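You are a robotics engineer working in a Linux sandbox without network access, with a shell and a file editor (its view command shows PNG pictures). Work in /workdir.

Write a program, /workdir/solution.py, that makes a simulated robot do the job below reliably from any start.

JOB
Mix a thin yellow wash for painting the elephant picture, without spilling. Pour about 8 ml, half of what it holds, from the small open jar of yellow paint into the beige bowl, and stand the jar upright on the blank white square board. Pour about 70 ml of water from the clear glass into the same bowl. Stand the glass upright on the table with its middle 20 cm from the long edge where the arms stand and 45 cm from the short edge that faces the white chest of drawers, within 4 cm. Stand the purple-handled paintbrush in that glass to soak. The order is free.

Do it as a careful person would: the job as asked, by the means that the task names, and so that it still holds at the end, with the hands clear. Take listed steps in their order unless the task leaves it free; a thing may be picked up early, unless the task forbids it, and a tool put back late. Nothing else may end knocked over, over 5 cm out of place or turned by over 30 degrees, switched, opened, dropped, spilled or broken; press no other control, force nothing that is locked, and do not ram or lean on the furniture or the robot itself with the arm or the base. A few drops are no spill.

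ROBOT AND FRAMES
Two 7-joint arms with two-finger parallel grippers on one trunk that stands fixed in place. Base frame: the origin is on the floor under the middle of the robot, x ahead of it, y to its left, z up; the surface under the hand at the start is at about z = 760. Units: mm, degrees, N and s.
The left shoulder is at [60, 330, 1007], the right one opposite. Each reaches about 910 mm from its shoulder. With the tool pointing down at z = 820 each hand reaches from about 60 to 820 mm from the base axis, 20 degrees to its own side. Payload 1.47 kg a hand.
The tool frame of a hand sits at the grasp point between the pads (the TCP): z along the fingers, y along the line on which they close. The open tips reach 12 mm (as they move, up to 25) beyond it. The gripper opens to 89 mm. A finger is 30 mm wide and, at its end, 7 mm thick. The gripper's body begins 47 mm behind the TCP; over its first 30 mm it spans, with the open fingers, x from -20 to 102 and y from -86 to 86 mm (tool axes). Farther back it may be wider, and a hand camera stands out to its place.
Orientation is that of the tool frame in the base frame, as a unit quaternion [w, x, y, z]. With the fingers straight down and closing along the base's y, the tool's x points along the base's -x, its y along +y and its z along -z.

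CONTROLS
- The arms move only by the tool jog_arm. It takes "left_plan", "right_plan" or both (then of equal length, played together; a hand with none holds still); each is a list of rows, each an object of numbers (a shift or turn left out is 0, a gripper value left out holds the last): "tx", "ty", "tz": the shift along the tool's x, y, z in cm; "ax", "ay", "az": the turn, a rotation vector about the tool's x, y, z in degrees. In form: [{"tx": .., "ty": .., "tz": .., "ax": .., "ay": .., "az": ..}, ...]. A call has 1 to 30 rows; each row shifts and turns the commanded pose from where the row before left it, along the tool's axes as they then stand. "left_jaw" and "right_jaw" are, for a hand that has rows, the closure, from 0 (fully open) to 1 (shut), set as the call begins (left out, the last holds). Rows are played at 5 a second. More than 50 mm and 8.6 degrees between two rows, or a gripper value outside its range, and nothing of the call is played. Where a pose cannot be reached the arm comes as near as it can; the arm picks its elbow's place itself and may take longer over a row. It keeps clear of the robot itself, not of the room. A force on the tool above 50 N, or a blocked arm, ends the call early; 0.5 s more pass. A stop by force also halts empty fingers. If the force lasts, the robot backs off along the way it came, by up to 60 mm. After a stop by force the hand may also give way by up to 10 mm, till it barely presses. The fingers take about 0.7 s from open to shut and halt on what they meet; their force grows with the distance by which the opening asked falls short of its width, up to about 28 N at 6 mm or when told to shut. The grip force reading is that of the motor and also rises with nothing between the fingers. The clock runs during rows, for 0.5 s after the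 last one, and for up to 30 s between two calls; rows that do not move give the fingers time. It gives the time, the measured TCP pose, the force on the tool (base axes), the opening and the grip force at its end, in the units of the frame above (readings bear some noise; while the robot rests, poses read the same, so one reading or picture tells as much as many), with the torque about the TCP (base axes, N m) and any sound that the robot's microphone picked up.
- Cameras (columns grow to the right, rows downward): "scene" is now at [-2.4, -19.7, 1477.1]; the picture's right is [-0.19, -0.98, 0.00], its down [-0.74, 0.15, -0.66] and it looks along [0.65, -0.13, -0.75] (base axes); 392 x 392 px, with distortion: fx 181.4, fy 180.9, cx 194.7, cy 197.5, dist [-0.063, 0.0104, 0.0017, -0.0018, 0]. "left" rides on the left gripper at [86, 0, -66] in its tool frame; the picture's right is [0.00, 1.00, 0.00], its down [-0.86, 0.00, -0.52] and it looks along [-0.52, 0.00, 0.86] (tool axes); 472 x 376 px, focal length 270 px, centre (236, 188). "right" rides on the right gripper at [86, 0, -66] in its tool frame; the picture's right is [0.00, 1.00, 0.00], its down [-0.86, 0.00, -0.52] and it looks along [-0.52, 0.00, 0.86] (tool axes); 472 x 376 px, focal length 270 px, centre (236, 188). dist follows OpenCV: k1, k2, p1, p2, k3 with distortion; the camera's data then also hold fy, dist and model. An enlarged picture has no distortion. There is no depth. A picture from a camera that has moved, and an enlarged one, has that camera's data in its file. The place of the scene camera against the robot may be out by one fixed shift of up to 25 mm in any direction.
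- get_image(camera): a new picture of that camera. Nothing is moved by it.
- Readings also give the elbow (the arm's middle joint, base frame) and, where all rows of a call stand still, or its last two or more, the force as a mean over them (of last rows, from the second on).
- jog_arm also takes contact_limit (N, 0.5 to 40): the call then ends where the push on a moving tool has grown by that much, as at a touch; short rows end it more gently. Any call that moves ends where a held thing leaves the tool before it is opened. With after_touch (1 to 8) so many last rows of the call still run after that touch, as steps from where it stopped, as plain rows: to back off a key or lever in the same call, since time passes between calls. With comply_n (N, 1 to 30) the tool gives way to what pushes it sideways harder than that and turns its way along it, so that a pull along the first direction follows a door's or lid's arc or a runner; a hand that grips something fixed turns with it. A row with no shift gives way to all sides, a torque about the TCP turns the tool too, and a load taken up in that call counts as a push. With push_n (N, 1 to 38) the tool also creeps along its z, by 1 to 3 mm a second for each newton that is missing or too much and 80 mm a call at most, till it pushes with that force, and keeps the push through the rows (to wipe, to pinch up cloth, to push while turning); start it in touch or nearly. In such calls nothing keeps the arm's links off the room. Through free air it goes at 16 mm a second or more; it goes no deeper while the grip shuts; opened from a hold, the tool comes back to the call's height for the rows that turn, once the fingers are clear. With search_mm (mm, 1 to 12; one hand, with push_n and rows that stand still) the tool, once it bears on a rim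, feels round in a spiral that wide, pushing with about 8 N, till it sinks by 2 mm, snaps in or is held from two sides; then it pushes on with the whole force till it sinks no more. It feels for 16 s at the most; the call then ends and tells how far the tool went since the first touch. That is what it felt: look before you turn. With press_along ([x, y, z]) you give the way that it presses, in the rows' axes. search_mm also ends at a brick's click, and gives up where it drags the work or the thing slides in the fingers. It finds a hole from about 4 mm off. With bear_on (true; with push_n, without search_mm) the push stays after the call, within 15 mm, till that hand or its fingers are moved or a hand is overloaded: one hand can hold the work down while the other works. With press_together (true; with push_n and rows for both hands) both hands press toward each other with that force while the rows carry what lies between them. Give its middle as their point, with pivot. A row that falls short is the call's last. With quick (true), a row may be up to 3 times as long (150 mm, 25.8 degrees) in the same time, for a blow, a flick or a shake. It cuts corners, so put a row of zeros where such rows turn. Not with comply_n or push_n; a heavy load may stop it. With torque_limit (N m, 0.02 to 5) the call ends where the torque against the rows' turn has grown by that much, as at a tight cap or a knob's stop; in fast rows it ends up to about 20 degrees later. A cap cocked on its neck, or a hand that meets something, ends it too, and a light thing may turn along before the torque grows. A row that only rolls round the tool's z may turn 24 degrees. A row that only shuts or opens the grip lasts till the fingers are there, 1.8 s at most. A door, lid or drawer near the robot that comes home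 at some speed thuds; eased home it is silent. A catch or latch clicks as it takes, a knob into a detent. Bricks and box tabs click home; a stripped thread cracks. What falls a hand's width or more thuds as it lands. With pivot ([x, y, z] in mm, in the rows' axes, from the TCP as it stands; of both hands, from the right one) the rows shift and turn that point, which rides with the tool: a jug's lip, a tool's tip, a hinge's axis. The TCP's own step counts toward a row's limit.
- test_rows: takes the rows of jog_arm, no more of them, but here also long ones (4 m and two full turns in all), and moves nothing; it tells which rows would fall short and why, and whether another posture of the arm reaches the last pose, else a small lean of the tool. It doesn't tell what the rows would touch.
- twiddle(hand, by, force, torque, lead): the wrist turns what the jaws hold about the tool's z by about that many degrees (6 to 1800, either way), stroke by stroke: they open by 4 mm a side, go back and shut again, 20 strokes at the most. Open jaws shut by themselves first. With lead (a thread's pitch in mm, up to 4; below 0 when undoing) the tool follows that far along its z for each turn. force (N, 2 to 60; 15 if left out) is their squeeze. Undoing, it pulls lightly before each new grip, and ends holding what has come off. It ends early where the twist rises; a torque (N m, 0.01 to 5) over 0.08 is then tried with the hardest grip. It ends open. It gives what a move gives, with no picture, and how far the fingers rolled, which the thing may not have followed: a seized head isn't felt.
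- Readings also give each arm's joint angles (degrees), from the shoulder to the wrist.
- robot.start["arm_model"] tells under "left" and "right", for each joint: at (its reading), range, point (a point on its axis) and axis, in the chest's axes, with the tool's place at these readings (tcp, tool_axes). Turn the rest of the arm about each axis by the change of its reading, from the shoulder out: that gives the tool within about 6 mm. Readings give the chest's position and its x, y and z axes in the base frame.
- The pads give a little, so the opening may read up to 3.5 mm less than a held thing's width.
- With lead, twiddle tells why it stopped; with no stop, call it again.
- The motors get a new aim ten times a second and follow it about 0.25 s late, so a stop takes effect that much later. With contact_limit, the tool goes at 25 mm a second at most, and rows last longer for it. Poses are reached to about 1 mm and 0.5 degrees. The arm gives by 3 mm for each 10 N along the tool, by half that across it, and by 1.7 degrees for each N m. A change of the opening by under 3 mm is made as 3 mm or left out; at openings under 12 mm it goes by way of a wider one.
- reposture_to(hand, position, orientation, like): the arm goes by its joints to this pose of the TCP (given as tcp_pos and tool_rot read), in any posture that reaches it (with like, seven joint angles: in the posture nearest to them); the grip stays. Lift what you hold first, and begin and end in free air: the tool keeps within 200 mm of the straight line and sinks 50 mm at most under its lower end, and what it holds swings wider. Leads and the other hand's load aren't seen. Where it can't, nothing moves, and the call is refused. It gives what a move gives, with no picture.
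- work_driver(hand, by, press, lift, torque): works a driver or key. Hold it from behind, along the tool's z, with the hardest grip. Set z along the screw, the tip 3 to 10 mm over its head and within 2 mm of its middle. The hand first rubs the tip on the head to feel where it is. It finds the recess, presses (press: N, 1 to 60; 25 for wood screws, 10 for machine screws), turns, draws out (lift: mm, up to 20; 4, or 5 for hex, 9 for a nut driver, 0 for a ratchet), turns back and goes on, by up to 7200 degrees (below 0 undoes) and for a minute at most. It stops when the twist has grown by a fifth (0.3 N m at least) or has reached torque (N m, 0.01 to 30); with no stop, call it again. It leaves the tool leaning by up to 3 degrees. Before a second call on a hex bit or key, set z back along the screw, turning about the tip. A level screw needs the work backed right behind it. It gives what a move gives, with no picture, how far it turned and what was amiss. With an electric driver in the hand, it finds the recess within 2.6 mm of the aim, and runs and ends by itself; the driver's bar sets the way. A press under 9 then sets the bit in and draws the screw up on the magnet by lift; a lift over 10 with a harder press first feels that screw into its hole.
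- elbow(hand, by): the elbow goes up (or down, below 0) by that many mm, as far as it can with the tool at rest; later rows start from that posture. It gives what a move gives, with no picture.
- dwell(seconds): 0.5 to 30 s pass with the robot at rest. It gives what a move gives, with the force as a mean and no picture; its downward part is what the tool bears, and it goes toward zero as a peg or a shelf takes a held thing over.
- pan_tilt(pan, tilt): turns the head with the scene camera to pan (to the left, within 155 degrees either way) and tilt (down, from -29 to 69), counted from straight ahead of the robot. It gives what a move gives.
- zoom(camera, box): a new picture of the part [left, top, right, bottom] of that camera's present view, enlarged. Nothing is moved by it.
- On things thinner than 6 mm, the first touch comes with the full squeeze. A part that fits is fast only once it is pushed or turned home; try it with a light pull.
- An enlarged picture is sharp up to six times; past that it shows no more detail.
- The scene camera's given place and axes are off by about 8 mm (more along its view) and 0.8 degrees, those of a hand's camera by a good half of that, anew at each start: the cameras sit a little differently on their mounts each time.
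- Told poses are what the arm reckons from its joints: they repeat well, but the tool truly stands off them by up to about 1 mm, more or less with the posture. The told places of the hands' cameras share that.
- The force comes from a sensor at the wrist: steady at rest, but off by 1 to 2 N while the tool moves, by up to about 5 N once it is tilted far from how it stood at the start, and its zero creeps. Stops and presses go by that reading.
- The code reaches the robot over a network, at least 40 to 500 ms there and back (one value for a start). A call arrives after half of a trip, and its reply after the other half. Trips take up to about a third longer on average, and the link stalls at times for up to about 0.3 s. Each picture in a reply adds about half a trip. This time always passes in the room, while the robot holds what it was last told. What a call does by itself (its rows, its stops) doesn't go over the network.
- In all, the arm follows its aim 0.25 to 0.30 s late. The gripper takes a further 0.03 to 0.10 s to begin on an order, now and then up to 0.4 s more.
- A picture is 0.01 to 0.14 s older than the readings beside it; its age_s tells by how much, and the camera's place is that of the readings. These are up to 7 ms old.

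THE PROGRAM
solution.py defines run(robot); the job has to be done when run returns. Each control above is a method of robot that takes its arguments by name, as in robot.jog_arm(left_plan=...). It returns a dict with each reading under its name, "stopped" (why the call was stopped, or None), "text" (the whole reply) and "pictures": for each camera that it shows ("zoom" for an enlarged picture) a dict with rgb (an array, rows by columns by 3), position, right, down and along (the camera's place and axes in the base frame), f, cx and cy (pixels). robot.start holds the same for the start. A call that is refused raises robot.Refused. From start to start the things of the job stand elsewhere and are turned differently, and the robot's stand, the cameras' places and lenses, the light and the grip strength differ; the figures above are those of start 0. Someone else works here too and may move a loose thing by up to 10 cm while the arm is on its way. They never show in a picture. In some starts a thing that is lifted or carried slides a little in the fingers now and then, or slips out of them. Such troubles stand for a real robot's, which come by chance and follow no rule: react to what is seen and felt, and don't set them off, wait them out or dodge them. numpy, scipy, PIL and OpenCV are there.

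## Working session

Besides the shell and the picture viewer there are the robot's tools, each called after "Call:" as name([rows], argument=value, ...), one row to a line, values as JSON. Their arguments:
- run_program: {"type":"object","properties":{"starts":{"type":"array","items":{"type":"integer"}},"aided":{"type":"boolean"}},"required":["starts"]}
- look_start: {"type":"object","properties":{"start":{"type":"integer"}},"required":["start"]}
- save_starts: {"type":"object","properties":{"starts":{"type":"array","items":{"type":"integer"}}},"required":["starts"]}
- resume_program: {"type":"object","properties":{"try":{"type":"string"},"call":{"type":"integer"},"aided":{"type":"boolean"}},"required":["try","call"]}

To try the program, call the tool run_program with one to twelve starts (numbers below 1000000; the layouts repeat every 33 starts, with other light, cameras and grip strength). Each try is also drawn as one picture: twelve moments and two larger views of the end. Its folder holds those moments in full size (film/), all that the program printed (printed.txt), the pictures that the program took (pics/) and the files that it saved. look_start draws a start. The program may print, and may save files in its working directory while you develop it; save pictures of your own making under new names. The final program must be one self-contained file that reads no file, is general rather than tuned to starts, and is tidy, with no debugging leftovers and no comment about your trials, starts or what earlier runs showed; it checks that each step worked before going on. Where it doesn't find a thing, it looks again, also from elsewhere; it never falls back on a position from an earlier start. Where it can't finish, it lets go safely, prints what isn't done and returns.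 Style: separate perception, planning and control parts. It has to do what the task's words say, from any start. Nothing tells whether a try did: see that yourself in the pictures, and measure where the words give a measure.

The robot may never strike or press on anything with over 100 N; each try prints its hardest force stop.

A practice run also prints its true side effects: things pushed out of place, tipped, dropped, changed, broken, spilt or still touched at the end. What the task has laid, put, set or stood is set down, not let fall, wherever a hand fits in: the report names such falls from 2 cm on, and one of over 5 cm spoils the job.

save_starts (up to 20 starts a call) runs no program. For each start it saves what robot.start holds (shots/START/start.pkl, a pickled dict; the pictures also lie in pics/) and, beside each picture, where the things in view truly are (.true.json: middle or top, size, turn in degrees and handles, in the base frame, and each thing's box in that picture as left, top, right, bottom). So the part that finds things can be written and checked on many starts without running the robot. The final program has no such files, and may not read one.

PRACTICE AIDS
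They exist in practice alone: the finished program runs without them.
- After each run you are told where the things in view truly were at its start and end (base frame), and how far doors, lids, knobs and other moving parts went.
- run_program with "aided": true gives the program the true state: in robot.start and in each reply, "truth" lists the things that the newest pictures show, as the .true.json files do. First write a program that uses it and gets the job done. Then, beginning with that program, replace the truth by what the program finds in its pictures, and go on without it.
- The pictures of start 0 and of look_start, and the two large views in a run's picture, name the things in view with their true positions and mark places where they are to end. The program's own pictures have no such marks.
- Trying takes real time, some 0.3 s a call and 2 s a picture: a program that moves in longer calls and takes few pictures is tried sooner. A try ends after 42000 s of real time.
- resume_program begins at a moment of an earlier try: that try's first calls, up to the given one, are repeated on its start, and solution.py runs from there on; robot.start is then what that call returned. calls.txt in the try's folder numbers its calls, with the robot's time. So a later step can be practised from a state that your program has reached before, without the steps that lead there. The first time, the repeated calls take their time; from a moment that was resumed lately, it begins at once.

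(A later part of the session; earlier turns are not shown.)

```bash
cd /workdir && cat dev/src/a_head.py dev/src/b_camera.py dev/src/d_fit.py
```

```text
"""Mixes a thin yellow wash: paint and water go into the bowl, the jar onto the board,
the glass to its place on the table and the brush into the glass.

Units are mm, degrees, N, s and ml. Poses are 4 x 4 matrices in the robot's base frame.
"""
import math
from contextlib import suppress
from dataclasses import dataclass, replace
from functools import lru_cache, partial

import cv2
import numpy as np
from scipy import ndimage
from scipy.optimize import brentq, least_squares
from scipy.spatial import cKDTree
from scipy.spatial.transform import Rotation

PAINT_WANTED, WATER_WANTED = 8.0, 70.0
GLASS_FROM_CORNER = (200.0, 450.0, 0.0)

TABLE = 760.0
UP = np.array([0.0, 0.0, 1.0])
SIDES = ("left", "right")


# ----------------------------------------------------------------------------------------
# Geometry
# ----------------------------------------------------------------------------------------

def unit(vector):
    vector = np.asarray(vector, float)
    return vector / np.linalg.norm(vector, axis=-1, keepdims=True)


def wrap(angle):
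    return (angle + 180.0) % 360.0 - 180.0


def heading(yaw):
    return np.array([math.cos(math.radians(yaw)), math.sin(math.radians(yaw)), 0.0])


def bearing(vector):
    return math.degrees(math.atan2(vector[1], vector[0]))


def lean(axis):
    """Angle between an axis and the vertical."""
    return math.degrees(math.acos(np.clip(unit(axis)[2], -1.0, 1.0)))


def apart(a, b):
    """Distance between two places as seen from above."""
    return float(np.hypot(a[0] - b[0], a[1] - b[1]))


def at_height(place, z):
    return np.array([place[0], place[1], z], float)


def pose(position=(0.0, 0.0, 0.0), axes=np.eye(3)):
    matrix = np.eye(4)
    matrix[:3, :3] = axes
    matrix[:3, 3] = position
    return matrix


def rotation(vector):
    return Rotation.from_rotvec(vector, degrees=True).as_matrix()


def rotation_vector(axes):
    return Rotation.from_matrix(axes).as_rotvec(degrees=True)


def tilted(position, yaw, tilt=0.0):
    """A frame whose x points along yaw and whose z is tipped that way from the vertical."""
    a, t = math.radians(yaw), math.radians(tilt)
    ca, sa, ct, st = math.cos(a), math.sin(a), math.cos(t), math.sin(t)
    return pose(position, [[ca * ct, -sa, ca * st], [sa * ct, ca, sa * st], [-st, 0.0, ct]])


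def hand_pose(position, yaw, pitch):
    """A tool pose with the fingers along yaw, pitch below the level, and the camera on top."""
    return tilted(position, yaw, pitch) @ pose(axes=[[0, 0, 1], [0, -1, 0], [1, 0, 0]])


def frame_along(position, z_axis, y_hint):
    z_axis = unit(z_axis)
    x_axis = unit(np.cross(y_hint, z_axis))
    return pose(position, np.column_stack([x_axis, np.cross(z_axis, x_axis), z_axis]))


def moved(matrix, shift):
    return pose(matrix[:3, 3] + shift, matrix[:3, :3])


def apply(matrix, points):
    return np.asarray(points, float) @ np.swapaxes(matrix[..., :3, :3], -1, -2) + (
        matrix[..., None, :3, 3] if matrix.ndim > 2 else matrix[:3, 3])


def gap(a, b):
    """Distance and angle between two poses, or between two stacks of poses."""
    cosine = (np.sum(a[..., :3, :3] * b[..., :3, :3], axis=(-1, -2)) - 1.0) / 2.0
    return (np.linalg.norm(a[..., :3, 3] - b[..., :3, 3], axis=-1),
            np.degrees(np.arccos(np.clip(cosine, -1.0, 1.0))))


def between(a, b, shares):
    """Poses at these shares of the straight way from a to b; a and b may be stacks."""
    turn = rotation_vector(np.swapaxes(a[..., :3, :3], -1, -2) @ b[..., :3, :3])
    poses = np.array([a] * len(shares))
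    for matrix, share in zip(poses, shares):
        matrix[..., :3, :3] = a[..., :3, :3] @ rotation(turn * share)
        matrix[..., :3, 3] += (b[..., :3, 3] - a[..., :3, 3]) * share
    return poses


def circle(centre, axis, radius, count=72):
    angles = np.linspace(0.0, 2.0 * math.pi, count, endpoint=False)
    flat = np.column_stack([np.cos(angles), np.sin(angles), np.zeros(count)])
    hint = (0.0, 1.0, 0.0) if abs(unit(axis)[1]) < 0.9 else (1.0, 0.0, 0.0)
    return apply(frame_along(centre, axis, hint), radius * flat)

# ----------------------------------------------------------------------------------------
# Perception: cameras
# ----------------------------------------------------------------------------------------

NOMINAL_MOUNT = pose((86.0, 0.0, -65.5), unit([[0, 1, 0], [-0.856, 0, -0.517], [-0.517, 0, 0.856]]).T)
FULL_OPENING = 89.0


def camera_frame(raw):
    axes = np.column_stack([raw["right"], raw["down"], raw["along"]])
    return pose(raw["position"], Rotation.from_matrix(axes).as_matrix())


def sample(image, pixels):
    """Interpolated image values at these pixels; NaN outside the image."""
    pixels = np.asarray(pixels, np.float32)
    flat = np.nan_to_num(pixels.reshape(-1, 2), nan=-9.0).clip(-9.0, 9999.0)
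    grid = np.resize(flat, (len(flat) // 1024 + 1, 1024, 2))
    values = cv2.remap(image, grid, None, cv2.INTER_LINEAR, borderValue=(math.nan,) * 4)
    return values.reshape((-1,) + image.shape[2:])[:len(flat)].reshape(pixels.shape[:-1] + image.shape[2:])


def fingertip(opening):
    """How far the fingertips reach beyond the TCP."""
    return float(np.interp(opening, [0.0, 22.0, 32.0, 50.0, 70.0, 89.0], [25.3, 25.0, 24.0, 22.0, 18.0, 12.0]))


class Lens:
    """A hand camera: where it truly sits on its gripper, and what it takes for white."""

    def __init__(self, raw, tool):
        self.bias = raw["position"] - (tool @ NOMINAL_MOUNT)[:3, 3]
        self.mount = NOMINAL_MOUNT
        self.focal = raw["f"]
        self.size = np.array(raw["rgb"].shape[1::-1], float)
        self.centre = np.array([raw["cx"], raw["cy"]]) - 0.5
        self.white = np.ones(3, np.float32)

    def pixels(self, mount, points):
        local = apply(np.linalg.inv(mount), points)
        return self.centre + self.focal * local[..., :2] / local[..., 2:]

    def finger_edges(self, mount):
        """Pixels on the outline of the open fingers, and the outward direction at each."""
        places, normals = [], []
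        for side in (-1.0, 1.0):
            for start, end, inside, count in (
                    ((-10.0, 44.2, 11.67), (10.0, 44.2, 11.67), (0.0, 44.2, 0.0), 10),
                    ((-14.23, 44.2, 5.0), (-14.23, 44.2, -17.0), (0.0, 44.2, 0.0), 10),
                    ((16.22, 50.78, 7.0), (16.22, 50.78, -2.0), (16.22, 44.2, 0.0), 6),
                    ((16.22, 47.28, 10.3), (16.22, 49.58, 10.3), (16.22, 44.2, 0.0), 3)):
                points = np.vstack([np.linspace(start, end, count), inside]) * (1.0, side, 1.0)
                pixels = self.pixels(mount, points)
                normal = unit(pixels[-2] - pixels[0])[::-1] * (1.0, -1.0)
                places.append(pixels[:-1])
                normals.append(np.tile(normal * np.sign(normal @ (pixels[0] - pixels[-1])), (count, 1)))
        return np.vstack(places), np.vstack(normals)

    def calibrate(self, raws):
        """Fits the mount to the dark, open fingers and the white point to the brightest pale areas."""
        stack = np.array([raw["rgb"] for raw in raws], np.float32)
        colours = stack[:, ::4, ::4].reshape(-1, 3)
        colours = colours[(colours.max(axis=1) < 245) & (colours.min(axis=1) > 0.75 * colours.max(axis=1))]
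        white = np.median(colours[colours.min(axis=1) >= np.percentile(colours.min(axis=1), 50)], axis=0)
        self.white = (white / white.mean()).astype(np.float32)
        brightest = stack.max(axis=(0, 3))

        def mount_for(offset):
            return NOMINAL_MOUNT @ pose(offset[:3], rotation(offset[3:]))

        background = (cv2.GaussianBlur(brightest, (0, 0), 1.0) > 70).astype(np.float32)
        steps = np.arange(-30.0, 31.0, 1.5)
        shifts = np.stack(np.meshgrid(steps, steps), axis=-1).reshape(-1, 1, 2)
        trials = []
        for depth in np.arange(-15.0, 15.1, 1.5):
            places, normals = self.finger_edges(mount_for([0, 0, depth, 0, 0, 0]))
            scores = np.nansum(sample(background, places + 2.5 * normals + shifts)
                               - sample(background, places - 2.5 * normals + shifts), axis=1)
            trials.append((scores.max(), *(-0.4 * shifts[scores.argmax(), 0]), depth))
        offset = np.r_[max(trials)[1:], 0.0, 0.0, 0.0]
        for reach in (6.0, 4.0, 3.0):
            places, normals = self.finger_edges(mount_for(offset))
            profiles = sample(brightest, places[:, None] + np.arange(-reach, reach + 0.1, 0.25)[:, None] * normals[:, None])
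            dark, light = np.median(profiles[:, :4], axis=1), np.median(profiles[:, -4:], axis=1)
            shares = np.clip((profiles - dark[:, None]) / np.maximum(light - dark, 1.0)[:, None], 0.0, 1.0)
            edges = places + normals * (reach - 0.25 * (shares.sum(axis=1, keepdims=True) - 0.5))
            good = light - dark > 35
            if good.sum() < 30:
                return

            def misfit(trial):
                across = np.sum((self.finger_edges(mount_for(trial))[0] - edges) * normals, axis=1)
                return np.r_[across[good] / 0.25, trial[:3] / 4.0, trial[3:] / 0.35]

            offset = least_squares(misfit, offset, loss="soft_l1").x
        self.mount = mount_for(offset)


class Picture:
    """A hand camera's picture, in colour measures that hold under any light; the fingers are NaN."""

    def __init__(self, raw, lens, opening):
        self.tool = moved(camera_frame(raw), -lens.bias) @ np.linalg.inv(NOMINAL_MOUNT)
        self.frame = self.tool @ lens.mount
        self.eye = self.frame[:3, 3]
        self.focal = raw["f"]
        self.centre = np.array([raw["cx"], raw["cy"]]) - 0.5
        logs = np.log(raw["rgb"].astype(np.float32) / lens.white + 12.0)
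        fingers = np.zeros(logs.shape[:2], np.uint8)
        for side in (-1.0, 1.0):
            corners = [(x, side * (opening / 2.0 + y), z) for x in (-16.0, 17.0) for y, z in (
                (-1.0, fingertip(opening) + 1.0), (9.0, fingertip(opening) + 1.0), (-1.0, -35.0), (40.0, -35.0))]
            outline = self.project(apply(self.tool, corners)).clip(-20000, 20000)
            cv2.fillConvexPoly(fingers, cv2.convexHull(outline.astype(np.int32)), 1)
        logs[fingers > 0] = np.nan
        red, green, blue = cv2.split(logs)
        self.light = (red + green + blue) / 3.0
        self.redness = red - green
        self.yellowness = (red + green) / 2.0 - blue
        self.colour = cv2.merge([self.light, self.redness, self.yellowness])

    def project(self, points):
        local = apply(np.linalg.inv(self.frame), np.reshape(points, (-1, 3))).reshape(np.shape(points))
        return self.centre + self.focal * local[..., :2] / np.maximum(local[..., 2:], 1e-3)

    def rays(self, pixels):
        flat = (np.asarray(pixels, float) - self.centre) / self.focal
        return np.concatenate([flat, np.ones_like(flat[..., :1])], axis=-1) @ self.frame[:3, :3].T

    def on_plane(self, pixels, point, normal=UP):
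        rays = self.rays(pixels)
        return self.eye + rays * (((point - self.eye) @ normal) / (rays @ normal))[..., None]

    def at(self, image, points):
        return sample(image, self.project(points))

    def grain(self, point):
        """The size of a pixel at this point."""
        return float(np.linalg.norm(point - self.eye) / self.focal)


# ----------------------------------------------------------------------------------------
# Perception: close measurements of the glass, the jar, the paint and the brush
# ----------------------------------------------------------------------------------------

GLASS_DEPTH, GLASS_MOUTH_RADIUS, GLASS_TAPER = 76.0, 33.9, 0.062
JAR_MOUTH_RADIUS = 9.25
BOWL_FLOOR = 8.0
POOL_DEPTH_TO_WIDTH = 0.088


def glass_inner_radius(depth):
    return GLASS_MOUTH_RADIUS - GLASS_TAPER * depth


def trace_dark_ring(picture, ring, reach):
    """Where a thin dark line runs near this ring: pixels, directions across the line, and which were found."""
    pixels = picture.project(ring)
    across = unit(np.roll(pixels, -1, axis=0) - np.roll(pixels, 1, axis=0))[:, ::-1] * (1.0, -1.0)
    grain = picture.grain(ring.mean(axis=0))
    offsets = np.linspace(-reach, reach, 61) / grain
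    width = max(2.0, 1.6 / grain)
    smooth = cv2.GaussianBlur(picture.light, (5, 5), 0.8)
    before, on, after = (sample(smooth, pixels[:, None] + (offsets + shift)[:, None] * across[:, None])
                         for shift in (-width, 0.0, width))
    depth = np.nan_to_num(np.minimum(before, after) - on) * np.exp(-0.5 * (offsets * grain / reach) ** 2)
    best = depth.argmax(axis=1)
    found = (depth.max(axis=1) > 0.025) & (best > 0) & (best < len(offsets) - 1)
    return pixels + offsets[best, None] * across, across, found


def fit_rim(picture, guess, leeway):
    """Shifts a frame at the middle of the glass's rim onto the picture; also gives the share of the rim seen."""
    ring = circle(guess[:3, 3], guess[:3, 2], GLASS_RADIUS, 120)
    grain = picture.grain(guess[:3, 3])

    def distances(shift, pixels, across, found):
        return np.sum((picture.project(ring + shift) - pixels) * across, axis=1)[found] * grain

    shift = np.zeros(3)
    for reach in (6.0, 4.0, 2.0, 1.5):
        trace = trace_dark_ring(picture, ring + shift, reach)
        shift = least_squares(lambda trial: np.r_[distances(trial, *trace) * 4.0 / reach, trial / leeway],
                              shift, loss="cauchy").x
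    return moved(guess, shift), float(np.sum(np.abs(distances(shift, *trace)) < 0.6) / len(ring))


def fit_water(picture, rim):
    """The middle of the water's bluish surface below this rim, and how clear its edge is."""
    warmth = cv2.GaussianBlur(picture.redness + 0.5 * picture.yellowness + 0.15 * picture.light, (5, 5), 0.8)
    flat = circle(np.zeros(3), UP, 1.0, 60)
    middle = rim[:3, 3] - 40.0 * rim[:3, 2]
    for step, across, down in ((1.0, 12, 22), (0.25, 5, 8)):
        middles = middle + step * np.mgrid[-across:across + 1, -across:across + 1, -down:down + 1].reshape(3, -1).T
        radii = glass_inner_radius(np.linalg.norm(middles - rim[:3, 3], axis=1))[:, None, None]
        inside, outside = (picture.at(warmth, middles[:, None] + (radii + shift) * flat) for shift in (-0.8, 0.8))
        scores = np.nan_to_num(np.clip(outside - inside, -0.12, 0.12)).mean(axis=1) / 0.12
        middle = middles[scores.argmax()]
    return middle, float(scores.max())


def measure_glass(picture, guess, leeway, least_seen):
    """From a picture taken above it: a frame at the glass's rim and the water's level below it, or None."""
    glass = guess
    for _ in range(2):
        rim, seen = fit_rim(picture, glass, leeway)
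        water, clearness = fit_water(picture, rim)
        glass = frame_along(rim[:3, 3], rim[:3, 3] - water, guess[:3, 1])
    if seen < least_seen or clearness < 0.45:
        return None
    return glass, float(np.linalg.norm(glass[:3, 3] - water))


def patches(mask, least):
    """The pixels of each connected patch of a mask, with its holes filled."""
    labels, _ = ndimage.label(ndimage.binary_fill_holes(mask))
    sizes = np.bincount(labels.ravel())
    return [np.argwhere(labels == label)[:, ::-1] for label in np.flatnonzero(sizes >= least) if label]


def measure_jar(picture, guess, reach):
    """The middle of the jar's mouth, a brown disc in a yellow ring; its size tells how far away it is."""
    mouths = []
    for pixels in patches(ndimage.binary_opening(is_brown(picture.colour)), 20):
        middle = pixels.mean(axis=0)
        ray = unit(picture.rays(middle))
        spread = picture.on_plane(pixels, picture.eye + ray, ray)
        wide, narrow = 2.0 * np.linalg.svd(spread - spread.mean(axis=0), compute_uv=False)[:2] / math.sqrt(len(pixels))
        mouth = picture.eye + ray * JAR_MOUTH_RADIUS / wide
        ring = picture.at(picture.colour, circle(mouth, ray, JAR_MOUTH_RADIUS + 1.8))
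        off = mouth - guess
        if (narrow > 0.7 * wide and is_yellow(ring).mean() > 0.35 and np.linalg.norm(np.cross(off, ray)) < reach
                and abs(off @ ray) < 15.0 + 0.15 * np.linalg.norm(guess - picture.eye)):
            mouths.append(mouth)
    return min(mouths, key=lambda mouth: np.linalg.norm(mouth - guess), default=None)


def measure_paint(picture, bowl):
    """The paint in the bowl, from the area of its pool without the pale film around it."""
    view = TopView(at_height(bowl, TABLE + BOWL_FLOOR), 0.65 * BOWL_RADIUS, 0.4)
    colour = view.colours([picture])[0]
    yellow = is_yellow(colour)
    if yellow.sum() < 100:
        return 0.0
    thick = yellow & (colour[..., 2] > 0.83 * np.percentile(colour[yellow, 2], 70))
    area = max(map(len, patches(ndimage.binary_opening(thick, iterations=4), 1)), default=0) * view.step ** 2
    return area * POOL_DEPTH_TO_WIDTH * math.sqrt(4.0 * area / math.pi) / 1000.0


def measure_held_brush(picture, expected):
    """The brush's frame, from a picture taken at its side while it can only have slid in its upright plane."""
    middle = apply(expected, (0.0, 0.0, BRUSH_LENGTH - HANDLE_LENGTH / 2.0))
    ends = find_handle([picture], frame_along(middle, expected[:3, 1], expected[:3, 2]), 50.0, 0.45)
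    if ends is None:
        return None
    lower, upper = sorted(ends, key=lambda end: end @ expected[:3, 2])
    along = unit(upper - lower)
    return frame_along(lower - (BRUSH_LENGTH - HANDLE_LENGTH) * along, along, expected[:3, 1])


def measure_standing_brush(picture, glass):
    """From a picture taken above the glass: the yaw toward which the brush leans in it, or None."""
    ends = find_handle([picture], pose(glass), 70.0, 0.35)
    if ends is None:
        return None
    inner, outer = sorted(ends, key=partial(apart, glass))
    return bearing(outer - inner) if apart(inner, glass) < 0.75 * GLASS_RADIUS and apart(outer, glass) < 140.0 else None


def free_grips(picture, brush):
    """Distances from the lying brush's tip at which to take it, those with the plainest ground for the fingers first."""
    across, along = np.meshgrid(np.r_[-21:-7, 8:22], np.arange(-18, 19))

    def cost(distance):
        ground = picture.at(picture.colour, apply(brush, np.dstack([0.0 * across, across, along + distance])))
        return np.nan_to_num(ground.std(axis=(0, 1)) @ (1.0, 3.0, 1.5), nan=1.0) + abs(distance - 135.0) / 200.0

    return sorted(np.arange(115.0, 156.0, 10.0), key=cost)
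```

```bash
cd /workdir && cat dev/src/c_find.py dev/src/h_scout.py
```

```text
# ----------------------------------------------------------------------------------------
# Perception: the things on the table
# ----------------------------------------------------------------------------------------

BOWL_RADIUS, BOWL_HEIGHT = 59.0, 41.0
BOARD_SIDE, BOARD_HEIGHT = 152.0, 5.0
JAR_RADIUS, JAR_HEIGHT = 16.0, 38.0
GLASS_RADIUS, GLASS_HEIGHT = 34.5, 85.0
BRUSH_LENGTH, HANDLE_LENGTH = 189.0, 150.0
STAND_FRONT = 190.0


class TopView:
    """A level square of the room, onto which pictures are laid."""

    def __init__(self, centre, reach, step):
        offsets = np.arange(-reach, reach + step / 2.0, step)
        x, y = np.meshgrid(offsets, offsets, indexing="ij")
        self.points = np.dstack([x, y, np.zeros_like(x)]) + centre
        self.step = step

    def colours(self, pictures):
        return [picture.at(picture.colour, self.points) for picture in pictures]

    @staticmethod
    def mean(layers):
        layers = np.array(layers, np.float32)
        count = np.isfinite(layers).sum(axis=0)
        return np.where(count > 0, np.nansum(layers, axis=0) / np.maximum(count, 1), np.nan).astype(np.float32)

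    def edges(self, colours):
        """Edge directions as doubled-angle vectors, of length one for a clear edge."""
        layers = []
        for colour in colours:
            weighted = cv2.GaussianBlur(colour * np.float32([1.0, 3.0, 1.5]), (5, 5), 0.8)
            gx, gy = np.gradient(weighted, axis=(0, 1))
            xx, yy, xy = (np.sum(a * b, axis=2) for a, b in ((gx, gx), (gy, gy), (gx, gy)))
            layers.append(np.dstack([xx - yy, 2.0 * xy]) / (xx + yy + 0.02 ** 2)[..., None])
        return np.nan_to_num(self.mean(layers))

    def trace(self, layers, outline, weights):
        """For each place, the weighted mean of the layers along an outline around it."""
        cells = np.round(outline[:, :2] / self.step).astype(int)
        half = np.abs(cells).max()
        kernel = np.zeros((2 * half + 1, 2 * half + 1, weights.shape[1]), np.float32)
        np.add.at(kernel, tuple((cells + half).T), weights / len(cells))
        return sum(cv2.filter2D(layers[..., i], -1, kernel[..., i], borderType=cv2.BORDER_CONSTANT)
                   for i in range(weights.shape[1]))

    def match(self, edges, outline, normals):
        """For each place, the share of an outline around it that lies on edges of its direction."""
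        angles = 2.0 * np.arctan2(normals[:, 1], normals[:, 0])
        return self.trace(edges, outline, np.column_stack([np.cos(angles), np.sin(angles)]))

    def share(self, mask, radius):
        """For each place, the share of a disc around it that lies in the mask."""
        size = 2 * int(radius / self.step) + 1
        disc = cv2.getStructuringElement(cv2.MORPH_ELLIPSE, (size, size)).astype(np.float32)
        return cv2.filter2D(mask.astype(np.float32), -1, disc / disc.sum(), borderType=cv2.BORDER_CONSTANT)

    def peaks(self, scores, least, count=1):
        """The best places beyond the robot's own stand, best first."""
        tops = (scores >= ndimage.maximum_filter(scores, 15)) & (scores >= least) & (self.points[..., 0] > STAND_FRONT)
        places = []
        for place in self.points[tops][np.argsort(-scores[tops])]:
            if len(places) < count and all(apart(place, other) > 30.0 for other in places):
                places.append(place)
        return places

    def rings(self, colours, radius):
        outline = circle(np.zeros(3), UP, radius, 360)
        return self.match(self.edges(colours), outline, outline)


def is_wood(colour):
    return (colour[..., 1] > 0.115) & (colour[..., 1] < 0.3) & (colour[..., 2] > 0.2) & (colour[..., 2] < 0.6)


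def is_yellow(colour):
    return (colour[..., 2] > 0.65) & (colour[..., 1] > -0.1) & (colour[..., 1] < 0.42 * colour[..., 2])


def is_brown(colour):
    return (colour[..., 1] > 0.35) & (colour[..., 2] > 0.6)


def is_purple(colour):
    return (colour[..., 1] > 0.12) & (colour[..., 1] - 2.0 * colour[..., 2] > 0.3) & (colour[..., 2] < 0.0)


def raised_points(pictures):
    """Points that stand above the table, and their colours, from pictures taken a short way apart."""
    def texture(picture):
        light = picture.light + picture.yellowness / 2.0
        detail = cv2.GaussianBlur(light, (3, 3), 0.7) - cv2.blur(np.nan_to_num(light, nan=4.0), (9, 9))
        return np.where(np.isfinite(light), np.tanh(detail / 0.15), np.nan).astype(np.float32)

    first, others = pictures[0], pictures[1:]
    reference, textures = texture(first), [texture(picture) for picture in others]
    rows, columns = reference.shape
    corners = np.float32([[0, 0], [columns, 0], [columns, rows], [0, rows]])
    heights = np.arange(-21.0, 190.0, 3.0)
    costs = []
    for height in heights:
        plane = first.on_plane(corners, (TABLE + height) * UP)
        squares = np.zeros_like(reference)
        for picture, image in zip(others, textures):
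            warp = cv2.getPerspectiveTransform(corners, np.float32(picture.project(plane)))
            squares += (reference - cv2.warpPerspective(
                image, warp, (columns, rows), flags=cv2.INTER_LINEAR | cv2.WARP_INVERSE_MAP, borderValue=math.nan)) ** 2
        costs.append(cv2.blur(np.nan_to_num(squares, nan=2.0), (5, 5)))
    costs = np.array(costs)
    best, lowest = heights[costs.argmin(axis=0)], costs.min(axis=0)
    rival = np.where(np.abs(heights[:, None, None] - best) > 20.0, costs, np.inf).min(axis=0)
    contrast = cv2.blur(np.nan_to_num(reference) ** 2, (5, 5))
    sure = (lowest < 0.4 * rival - 0.002) & (lowest < 0.5 * contrast) & (np.abs(reference) > 0.08)
    level = sure & (np.abs(best) < 15.0)
    best -= np.median(best[level]) if level.sum() > 200 else 0.0
    sure &= (best >= 12.0) & (costs[np.abs(heights) < 15.0].max(axis=0) < 1.9)
    points = first.on_plane(np.argwhere(sure)[:, ::-1], (TABLE + best[sure])[:, None] * UP)
    crowded = cKDTree(points).query_ball_point(points, 9.0, return_length=True) >= 12
    return points[crowded], first.colour[sure][crowded]


def fit_edge(along, across):
    """Slope and offset of the straight line that most of these samples lie on, or None."""
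    if len(along) < 40:
        return None
    slopes = np.radians(np.arange(-12.0, 12.1, 0.5))
    offsets = across - slopes[:, None] * along
    votes = (np.abs(offsets[:, :, None] - offsets[:, None, ::4]) < 4.0).sum(axis=1)
    slope, seed = np.unravel_index(votes.argmax(), votes.shape)
    near = np.abs(offsets[slope] - offsets[slope, 4 * seed]) < 4.0
    return np.polyfit(along[near], across[near], 1) if near.sum() >= 40 else None


def find_table_corner(pictures, centre):
    """The corner of the near long edge and the right short edge; x points across the table, y along it."""
    view = TopView(at_height(centre, TABLE), 600.0, 3.0)
    colour = view.mean(view.colours(pictures))
    labels, count = ndimage.label(ndimage.binary_opening(is_wood(colour), iterations=2))
    if not count:
        return None
    wood = labels == np.argmax(np.bincount(labels.ravel())[1:]) + 1
    lines = []
    for axis in (0, 1):
        mask, seen, points = (np.swapaxes(a, 0, axis) for a in (wood, np.isfinite(colour[..., 0]), view.points))
        first, lanes = mask.argmax(axis=0), np.arange(mask.shape[1])
        border = points[first, lanes][(first > 4) & seen[first - 4, lanes]]
        lines.append(fit_edge(border[:, 1 - axis], border[:, axis] - view.step / 2.0))
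    if lines[0] is None or lines[1] is None or abs(lines[0][0] + lines[1][0]) > 0.06:
        return None
    corner = np.linalg.solve([[1.0, -lines[0][0]], [-lines[1][0], 1.0]], [lines[0][1], lines[1][1]])
    return tilted(at_height(corner, TABLE), -math.degrees(math.atan(lines[0][0])))


def find_bowl(pictures, centre, reach):
    """The middle of the bowl's rim: a ring of its size with a warm colour inside."""
    view = TopView(at_height(centre, TABLE + BOWL_HEIGHT), reach + BOWL_RADIUS, 1.5)
    colours = view.colours(pictures)
    colour = view.mean(colours)
    beige = (colour[..., 2] > 0.06) & (colour[..., 1] < 0.45 * colour[..., 2] + 0.01)
    found = view.peaks(view.rings(colours, BOWL_RADIUS) * (view.share(beige, BOWL_RADIUS) > 0.25), 0.3)
    return found[0] if found else None


def find_board(pictures, centre, reach):
    """The middle of the blank board's top: a square of its size, seen on three sides at least, and plain white inside."""
    view = TopView(at_height(centre, TABLE + BOARD_HEIGHT), reach + BOARD_SIDE, 2.5)
    colours = view.colours(pictures)
    marks = [np.maximum(np.abs(colour[..., 1]) / 0.09, np.abs(colour[..., 2]) / 0.16) for colour in colours]
    plain = view.share(np.fmin.reduce(marks) > 1.0, 0.42 * BOARD_SIDE) < 0.16
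    edges, scores = view.edges(colours), []
    side = np.column_stack([np.full(60, 0.5), np.linspace(-0.5, 0.5, 60), np.zeros(60)]) * BOARD_SIDE
    for yaw in np.arange(0.0, 90.0, 2.5):
        turns = [tilted(np.zeros(3), yaw + quarter) for quarter in (0, 90, 180, 270)]
        sides = np.sort([view.match(edges, apply(turn, side), np.tile(turn[:3, 0], (len(side), 1))) for turn in turns], axis=0)
        scores.append(np.average(sides, axis=0, weights=(2.0, 6.0, 1.0, 1.0)))
    found = view.peaks(np.max(scores, axis=0) * plain, 0.52)
    return found[0] if found else None


def find_jar(points, colours):
    """The middle of the jar's mouth: a small yellow cluster at its height."""
    yellow = points[is_yellow(colours) & (np.abs(points[:, 2] - TABLE - JAR_HEIGHT + 4.0) < 11.0)]
    if not len(yellow):
        return None
    tree = cKDTree(yellow[:, :2])
    inner, outer = (tree.query_ball_point(yellow[:, :2], radius, return_length=True) for radius in (28.0, 60.0))
    scores = inner - 4 * (outer - inner)
    if scores.max() < 15:
        return None
    cluster = yellow[tree.query_ball_point(yellow[scores.argmax(), :2], 28.0)]
    return at_height(np.percentile(cluster, [5, 95], axis=0).mean(axis=0), TABLE + JAR_HEIGHT)


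def find_glasses(pictures, centre, reach):
    """Places where the glass's rim may be, best first: thin dark rings of its size, cooler in colour inside."""
    view = TopView(at_height(centre, TABLE + GLASS_HEIGHT), reach + GLASS_RADIUS, 1.5)
    outline, weights = circle(np.zeros(3), UP, 1.0, 200), np.ones((200, 1))
    scores = []
    for colour in view.colours(pictures):
        light, redness = np.nan_to_num(colour[..., 0]), np.nan_to_num(colour[..., 1:2])
        lines = np.minimum(cv2.morphologyEx(light, cv2.MORPH_BLACKHAT, np.ones((5, 5))) / 0.12, light > 0)[..., None]
        rim, inner, outer = (view.trace(lines, (GLASS_RADIUS + shift) * outline, weights) for shift in (0, -5, 5))
        coolness = view.trace(redness, 50.0 * outline, weights) - view.trace(redness, 15.0 * outline, weights)
        score = ndimage.maximum_filter(rim - (inner + outer) / 2.0, 5) + np.clip(5.0 * coolness, 0.0, 0.15)
        scores.append(np.where(light > 0, score, np.nan))
    return view.peaks(np.nan_to_num(view.mean(scores)), 0.3, 4)


def find_handle(pictures, plane, reach, least_seen=0.6):
    """The ends of the brush's purple handle on this plane, the thick end last."""
    grid = TopView(np.zeros(3), reach + HANDLE_LENGTH / 2.0, 0.3 + reach / 500.0).points.reshape(-1, 3)
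    points = apply(plane, grid)
    flat = grid[np.any([is_purple(picture.at(picture.colour, points)) for picture in pictures], axis=0), :2]
    cells = 2.0 * np.unique(np.round(flat / 2.0), axis=0)
    if len(cells) < 50:
        return None
    lines = []
    for yaw in np.arange(0.0, 180.0, 1.0):
        across = np.sort(cells @ heading(yaw)[:2])
        counts = np.searchsorted(across, across + 5.0) - np.arange(len(across))
        lines.append((counts.max(), yaw, across[counts.argmax()] + 2.5))
    _, yaw, offset = max(lines)
    flat = flat[np.abs(flat @ heading(yaw)[:2] - offset) < 6.0]
    along = flat @ heading(yaw + 90.0)[:2]
    marks = np.unique(np.round(along))
    first = marks[np.argmax(np.searchsorted(marks, marks + HANDLE_LENGTH + 12.0) - np.arange(len(marks)))]
    flat = flat[(along > first - 1.0) & (along < first + HANDLE_LENGTH + 13.0)]
    middle = flat.mean(axis=0)
    direction = np.linalg.svd(flat - middle, full_matrices=False)[2][0]
    along = (flat - middle) @ direction
    ends = np.array(sorted((along.min(), along.max()), key=abs, reverse=True))
    if len(np.unique(np.round(along / 5.0))) * 5.0 < least_seen * HANDLE_LENGTH:
        return None
    return apply(plane, np.column_stack([middle + ends[:, None] * direction, np.zeros(2)]))

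# ----------------------------------------------------------------------------------------
# Control: looking for things
# ----------------------------------------------------------------------------------------

class Scout:
    """Moves the hand cameras about and keeps the room's record up to date."""

    THINGS = ("bowl", "board", "jar", "glass", "brush")
    MIDDLE, REACH = np.array([620.0, 0.0]), 600.0
    ROWS = ((290.0, 90.0), (530.0, 90.0), (830.0, 74.0))
    COLUMNS = {"left": (330.0,), "right": (0.0, -330.0)}

    def __init__(self, hands, room):
        self.hands, self.room = hands, room

    def other(self, hand):
        return next(other for other in self.hands if other is not hand)

    def planner(self, hand, without=(), other_joints=None):
        other = self.other(hand)
        bones = other.kinematics.bones(other.REST_JOINTS if other_joints is None else other_joints)
        return Planner(hand.kinematics, self.room, bones, without)

    def visit(self, hand, target, elevations, distance):
        """Points this hand's camera at the target, as steeply as the arm reaches; tells whether it could."""
        yaw = bearing(target - hand.kinematics.shoulder)
        view = self.planner(hand).posture_for([viewpoint(target, yaw + turn, elevation, distance)
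                                               for elevation in elevations for turn in (0.0, 90.0, -90.0, 180.0)])
        if view:
            self.other(hand).park()
            hand.travel(*view)
        return bool(view)

    def hover(self, target, distance):
        """Puts the nearer hand's camera over the target and gives that hand."""
        for hand in sorted(self.hands, key=lambda hand: apart(target, hand.kinematics.shoulder)):
            if self.visit(hand, target, (86.0, 76.0, 66.0, 56.0), distance):
                return hand
        raise Trouble("no camera reaches over a place")

    @staticmethod
    def triplet(hand):
        """Three snapshots a short way apart, for depth."""
        start, snapshots = hand.tool, []
        for shift in ((0.0, 0.0, 0.0), (0.0, math.copysign(60.0, hand.rest[1, 3] - start[1, 3]), 0.0), (-60.0, 0.0, 0.0)):
            hand.glide(moved(start, shift), speed=200.0)
            snapshots.append(hand.snapshot())
        return snapshots

    def survey(self, shift=0.0):
        """Looks over the whole table, and notes its corner, the job's things and all else that stands up."""
        triplets = []
        for hand in self.hands:
            snapshots = [self.triplet(hand) for y in self.COLUMNS[hand.side] for x, elevation in self.ROWS
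                         if self.visit(hand, np.array([x + shift, y + shift, TABLE]), (elevation, elevation - 9.0), 450.0)]
            if hand.lens.mount is NOMINAL_MOUNT:
                hand.lens.calibrate(sum(snapshots, []))
            triplets += [[Picture(raw, hand.lens, hand.opening) for raw in raws] for raws in snapshots]
        points, colours = (np.vstack(part) for part in zip(*map(raised_points, triplets)))
        pictures = [triplet[0] for triplet in triplets]
        if self.room.glass_goal is None:
            self.find_glass_goal(sum(triplets, []))
        for name in self.THINGS:
            found = self.candidates(name, pictures, points, colours, self.MIDDLE, self.REACH)
            if name == "glass":
                frames = (self.inspect(name, place) for place in found)
                found = (frame[:3, 3] for frame in frames if frame is not None)
            place = next(iter(found), None)
            if place is not None:
                self.room.places[name] = place
        self.room.set_clutter(points)

    def find_glass_goal(self, pictures):
        hand = self.hands[SIDES.index("right")]
        for x, y in ((330.0, -620.0), (360.0, -740.0), (260.0, -500.0)):
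            if self.visit(hand, np.array([x, y, TABLE]), (90.0,), 460.0):
                pictures = pictures + [hand.picture()]
                corner = find_table_corner(pictures, (450.0, -450.0))
                if corner is not None:
                    self.room.glass_goal = apply(corner, GLASS_FROM_CORNER)
                    return

    @staticmethod
    def candidates(name, pictures, points, colours, centre, reach):
        """Places where a thing seems to be, best first."""
        if name == "glass":
            return find_glasses(pictures, centre, reach)
        if name == "jar":
            place = find_jar(points, colours)
        elif name == "brush":
            ends = find_handle(pictures, pose(at_height(centre, TABLE + 4.0)), reach)
            place = None if ends is None else ends.mean(axis=0)
        else:
            place = (find_bowl if name == "bowl" else find_board)(pictures, centre, reach)
        return [] if place is None else [place]

    def measure(self, hand, name, place, reach):
        """The frame of a thing that lies under this hand's camera, within reach of a place; None if it isn't there."""
        if name == "jar":
            picture = hand.close_up(place, reach + JAR_RADIUS)
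            mouth = measure_jar(picture, place, reach)
            return None if mouth is None else pose(picture.on_plane(picture.project(mouth), place))
        if name == "glass":
            picture = hand.close_up(place, reach + GLASS_RADIUS)
            for guess in find_glasses([picture], place, reach)[:2]:
                found = measure_glass(picture, pose(guess), (6.0, 6.0, 3.0), 0.5)
                if found:
                    glass, self.room.water = found[0], water_at_level(found[1])
                    return pose(glass[:3, 3]) if lean(glass[:3, 2]) < 3.5 else glass
            return None
        if name == "brush":
            picture = hand.close_up(place, reach + BRUSH_LENGTH / 2.0)
            ends = find_handle([picture], pose(at_height(place, TABLE + 3.0)), reach)
            if ends is None:
                return None
            along = unit(ends[0] - ends[1])
            brush = frame_along(ends[0] - BRUSH_LENGTH * along, along, np.cross(UP, along))
            self.room.brush_grips = free_grips(picture, brush)
            return brush
        found = (find_bowl if name == "bowl" else find_board)([hand.picture()], place, reach)
        return None if found is None else pose(found)

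    def inspect(self, name, place):
        return self.measure(self.hover(place, 360.0), name, place, 45.0 if name in ("jar", "glass", "brush") else 120.0)

    def guesses(self, name):
        """Places at which to look for a thing: where it was, then ever wider searches."""
        if name in self.room.places:
            last = self.room.places[name]
            yield last
            hand = self.hover(at_height(last, TABLE), 450.0)
            pictures = [Picture(raw, hand.lens, hand.opening) for raw in self.triplet(hand)]
            yield from self.candidates(name, pictures[:1], *raised_points(pictures), last, 220.0)
        for shift in (40.0, -40.0):
            self.room.places.pop(name, None)
            self.survey(shift)
            if name in self.room.places:
                yield self.room.places[name]

    def place(self, name):
        """Where a thing was last seen; it is looked for if it hasn't been seen."""
        if name not in self.room.places:
            self.locate(name)
        return self.room.places[name]

    def glass_goal(self):
        if self.room.glass_goal is None:
            raise Trouble("the table's corner was not found")
        return self.room.glass_goal

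    def locate(self, name):
        """The frame of a thing as it stands now."""
        for place in self.guesses(name):
            frame = self.inspect(name, place)
            if frame is not None:
                self.room.places[name] = apply(frame, (0.0, 0.0, 114.0 if name == "brush" else 0.0))
                return frame
        raise Trouble(f"the {name} was not found")
```

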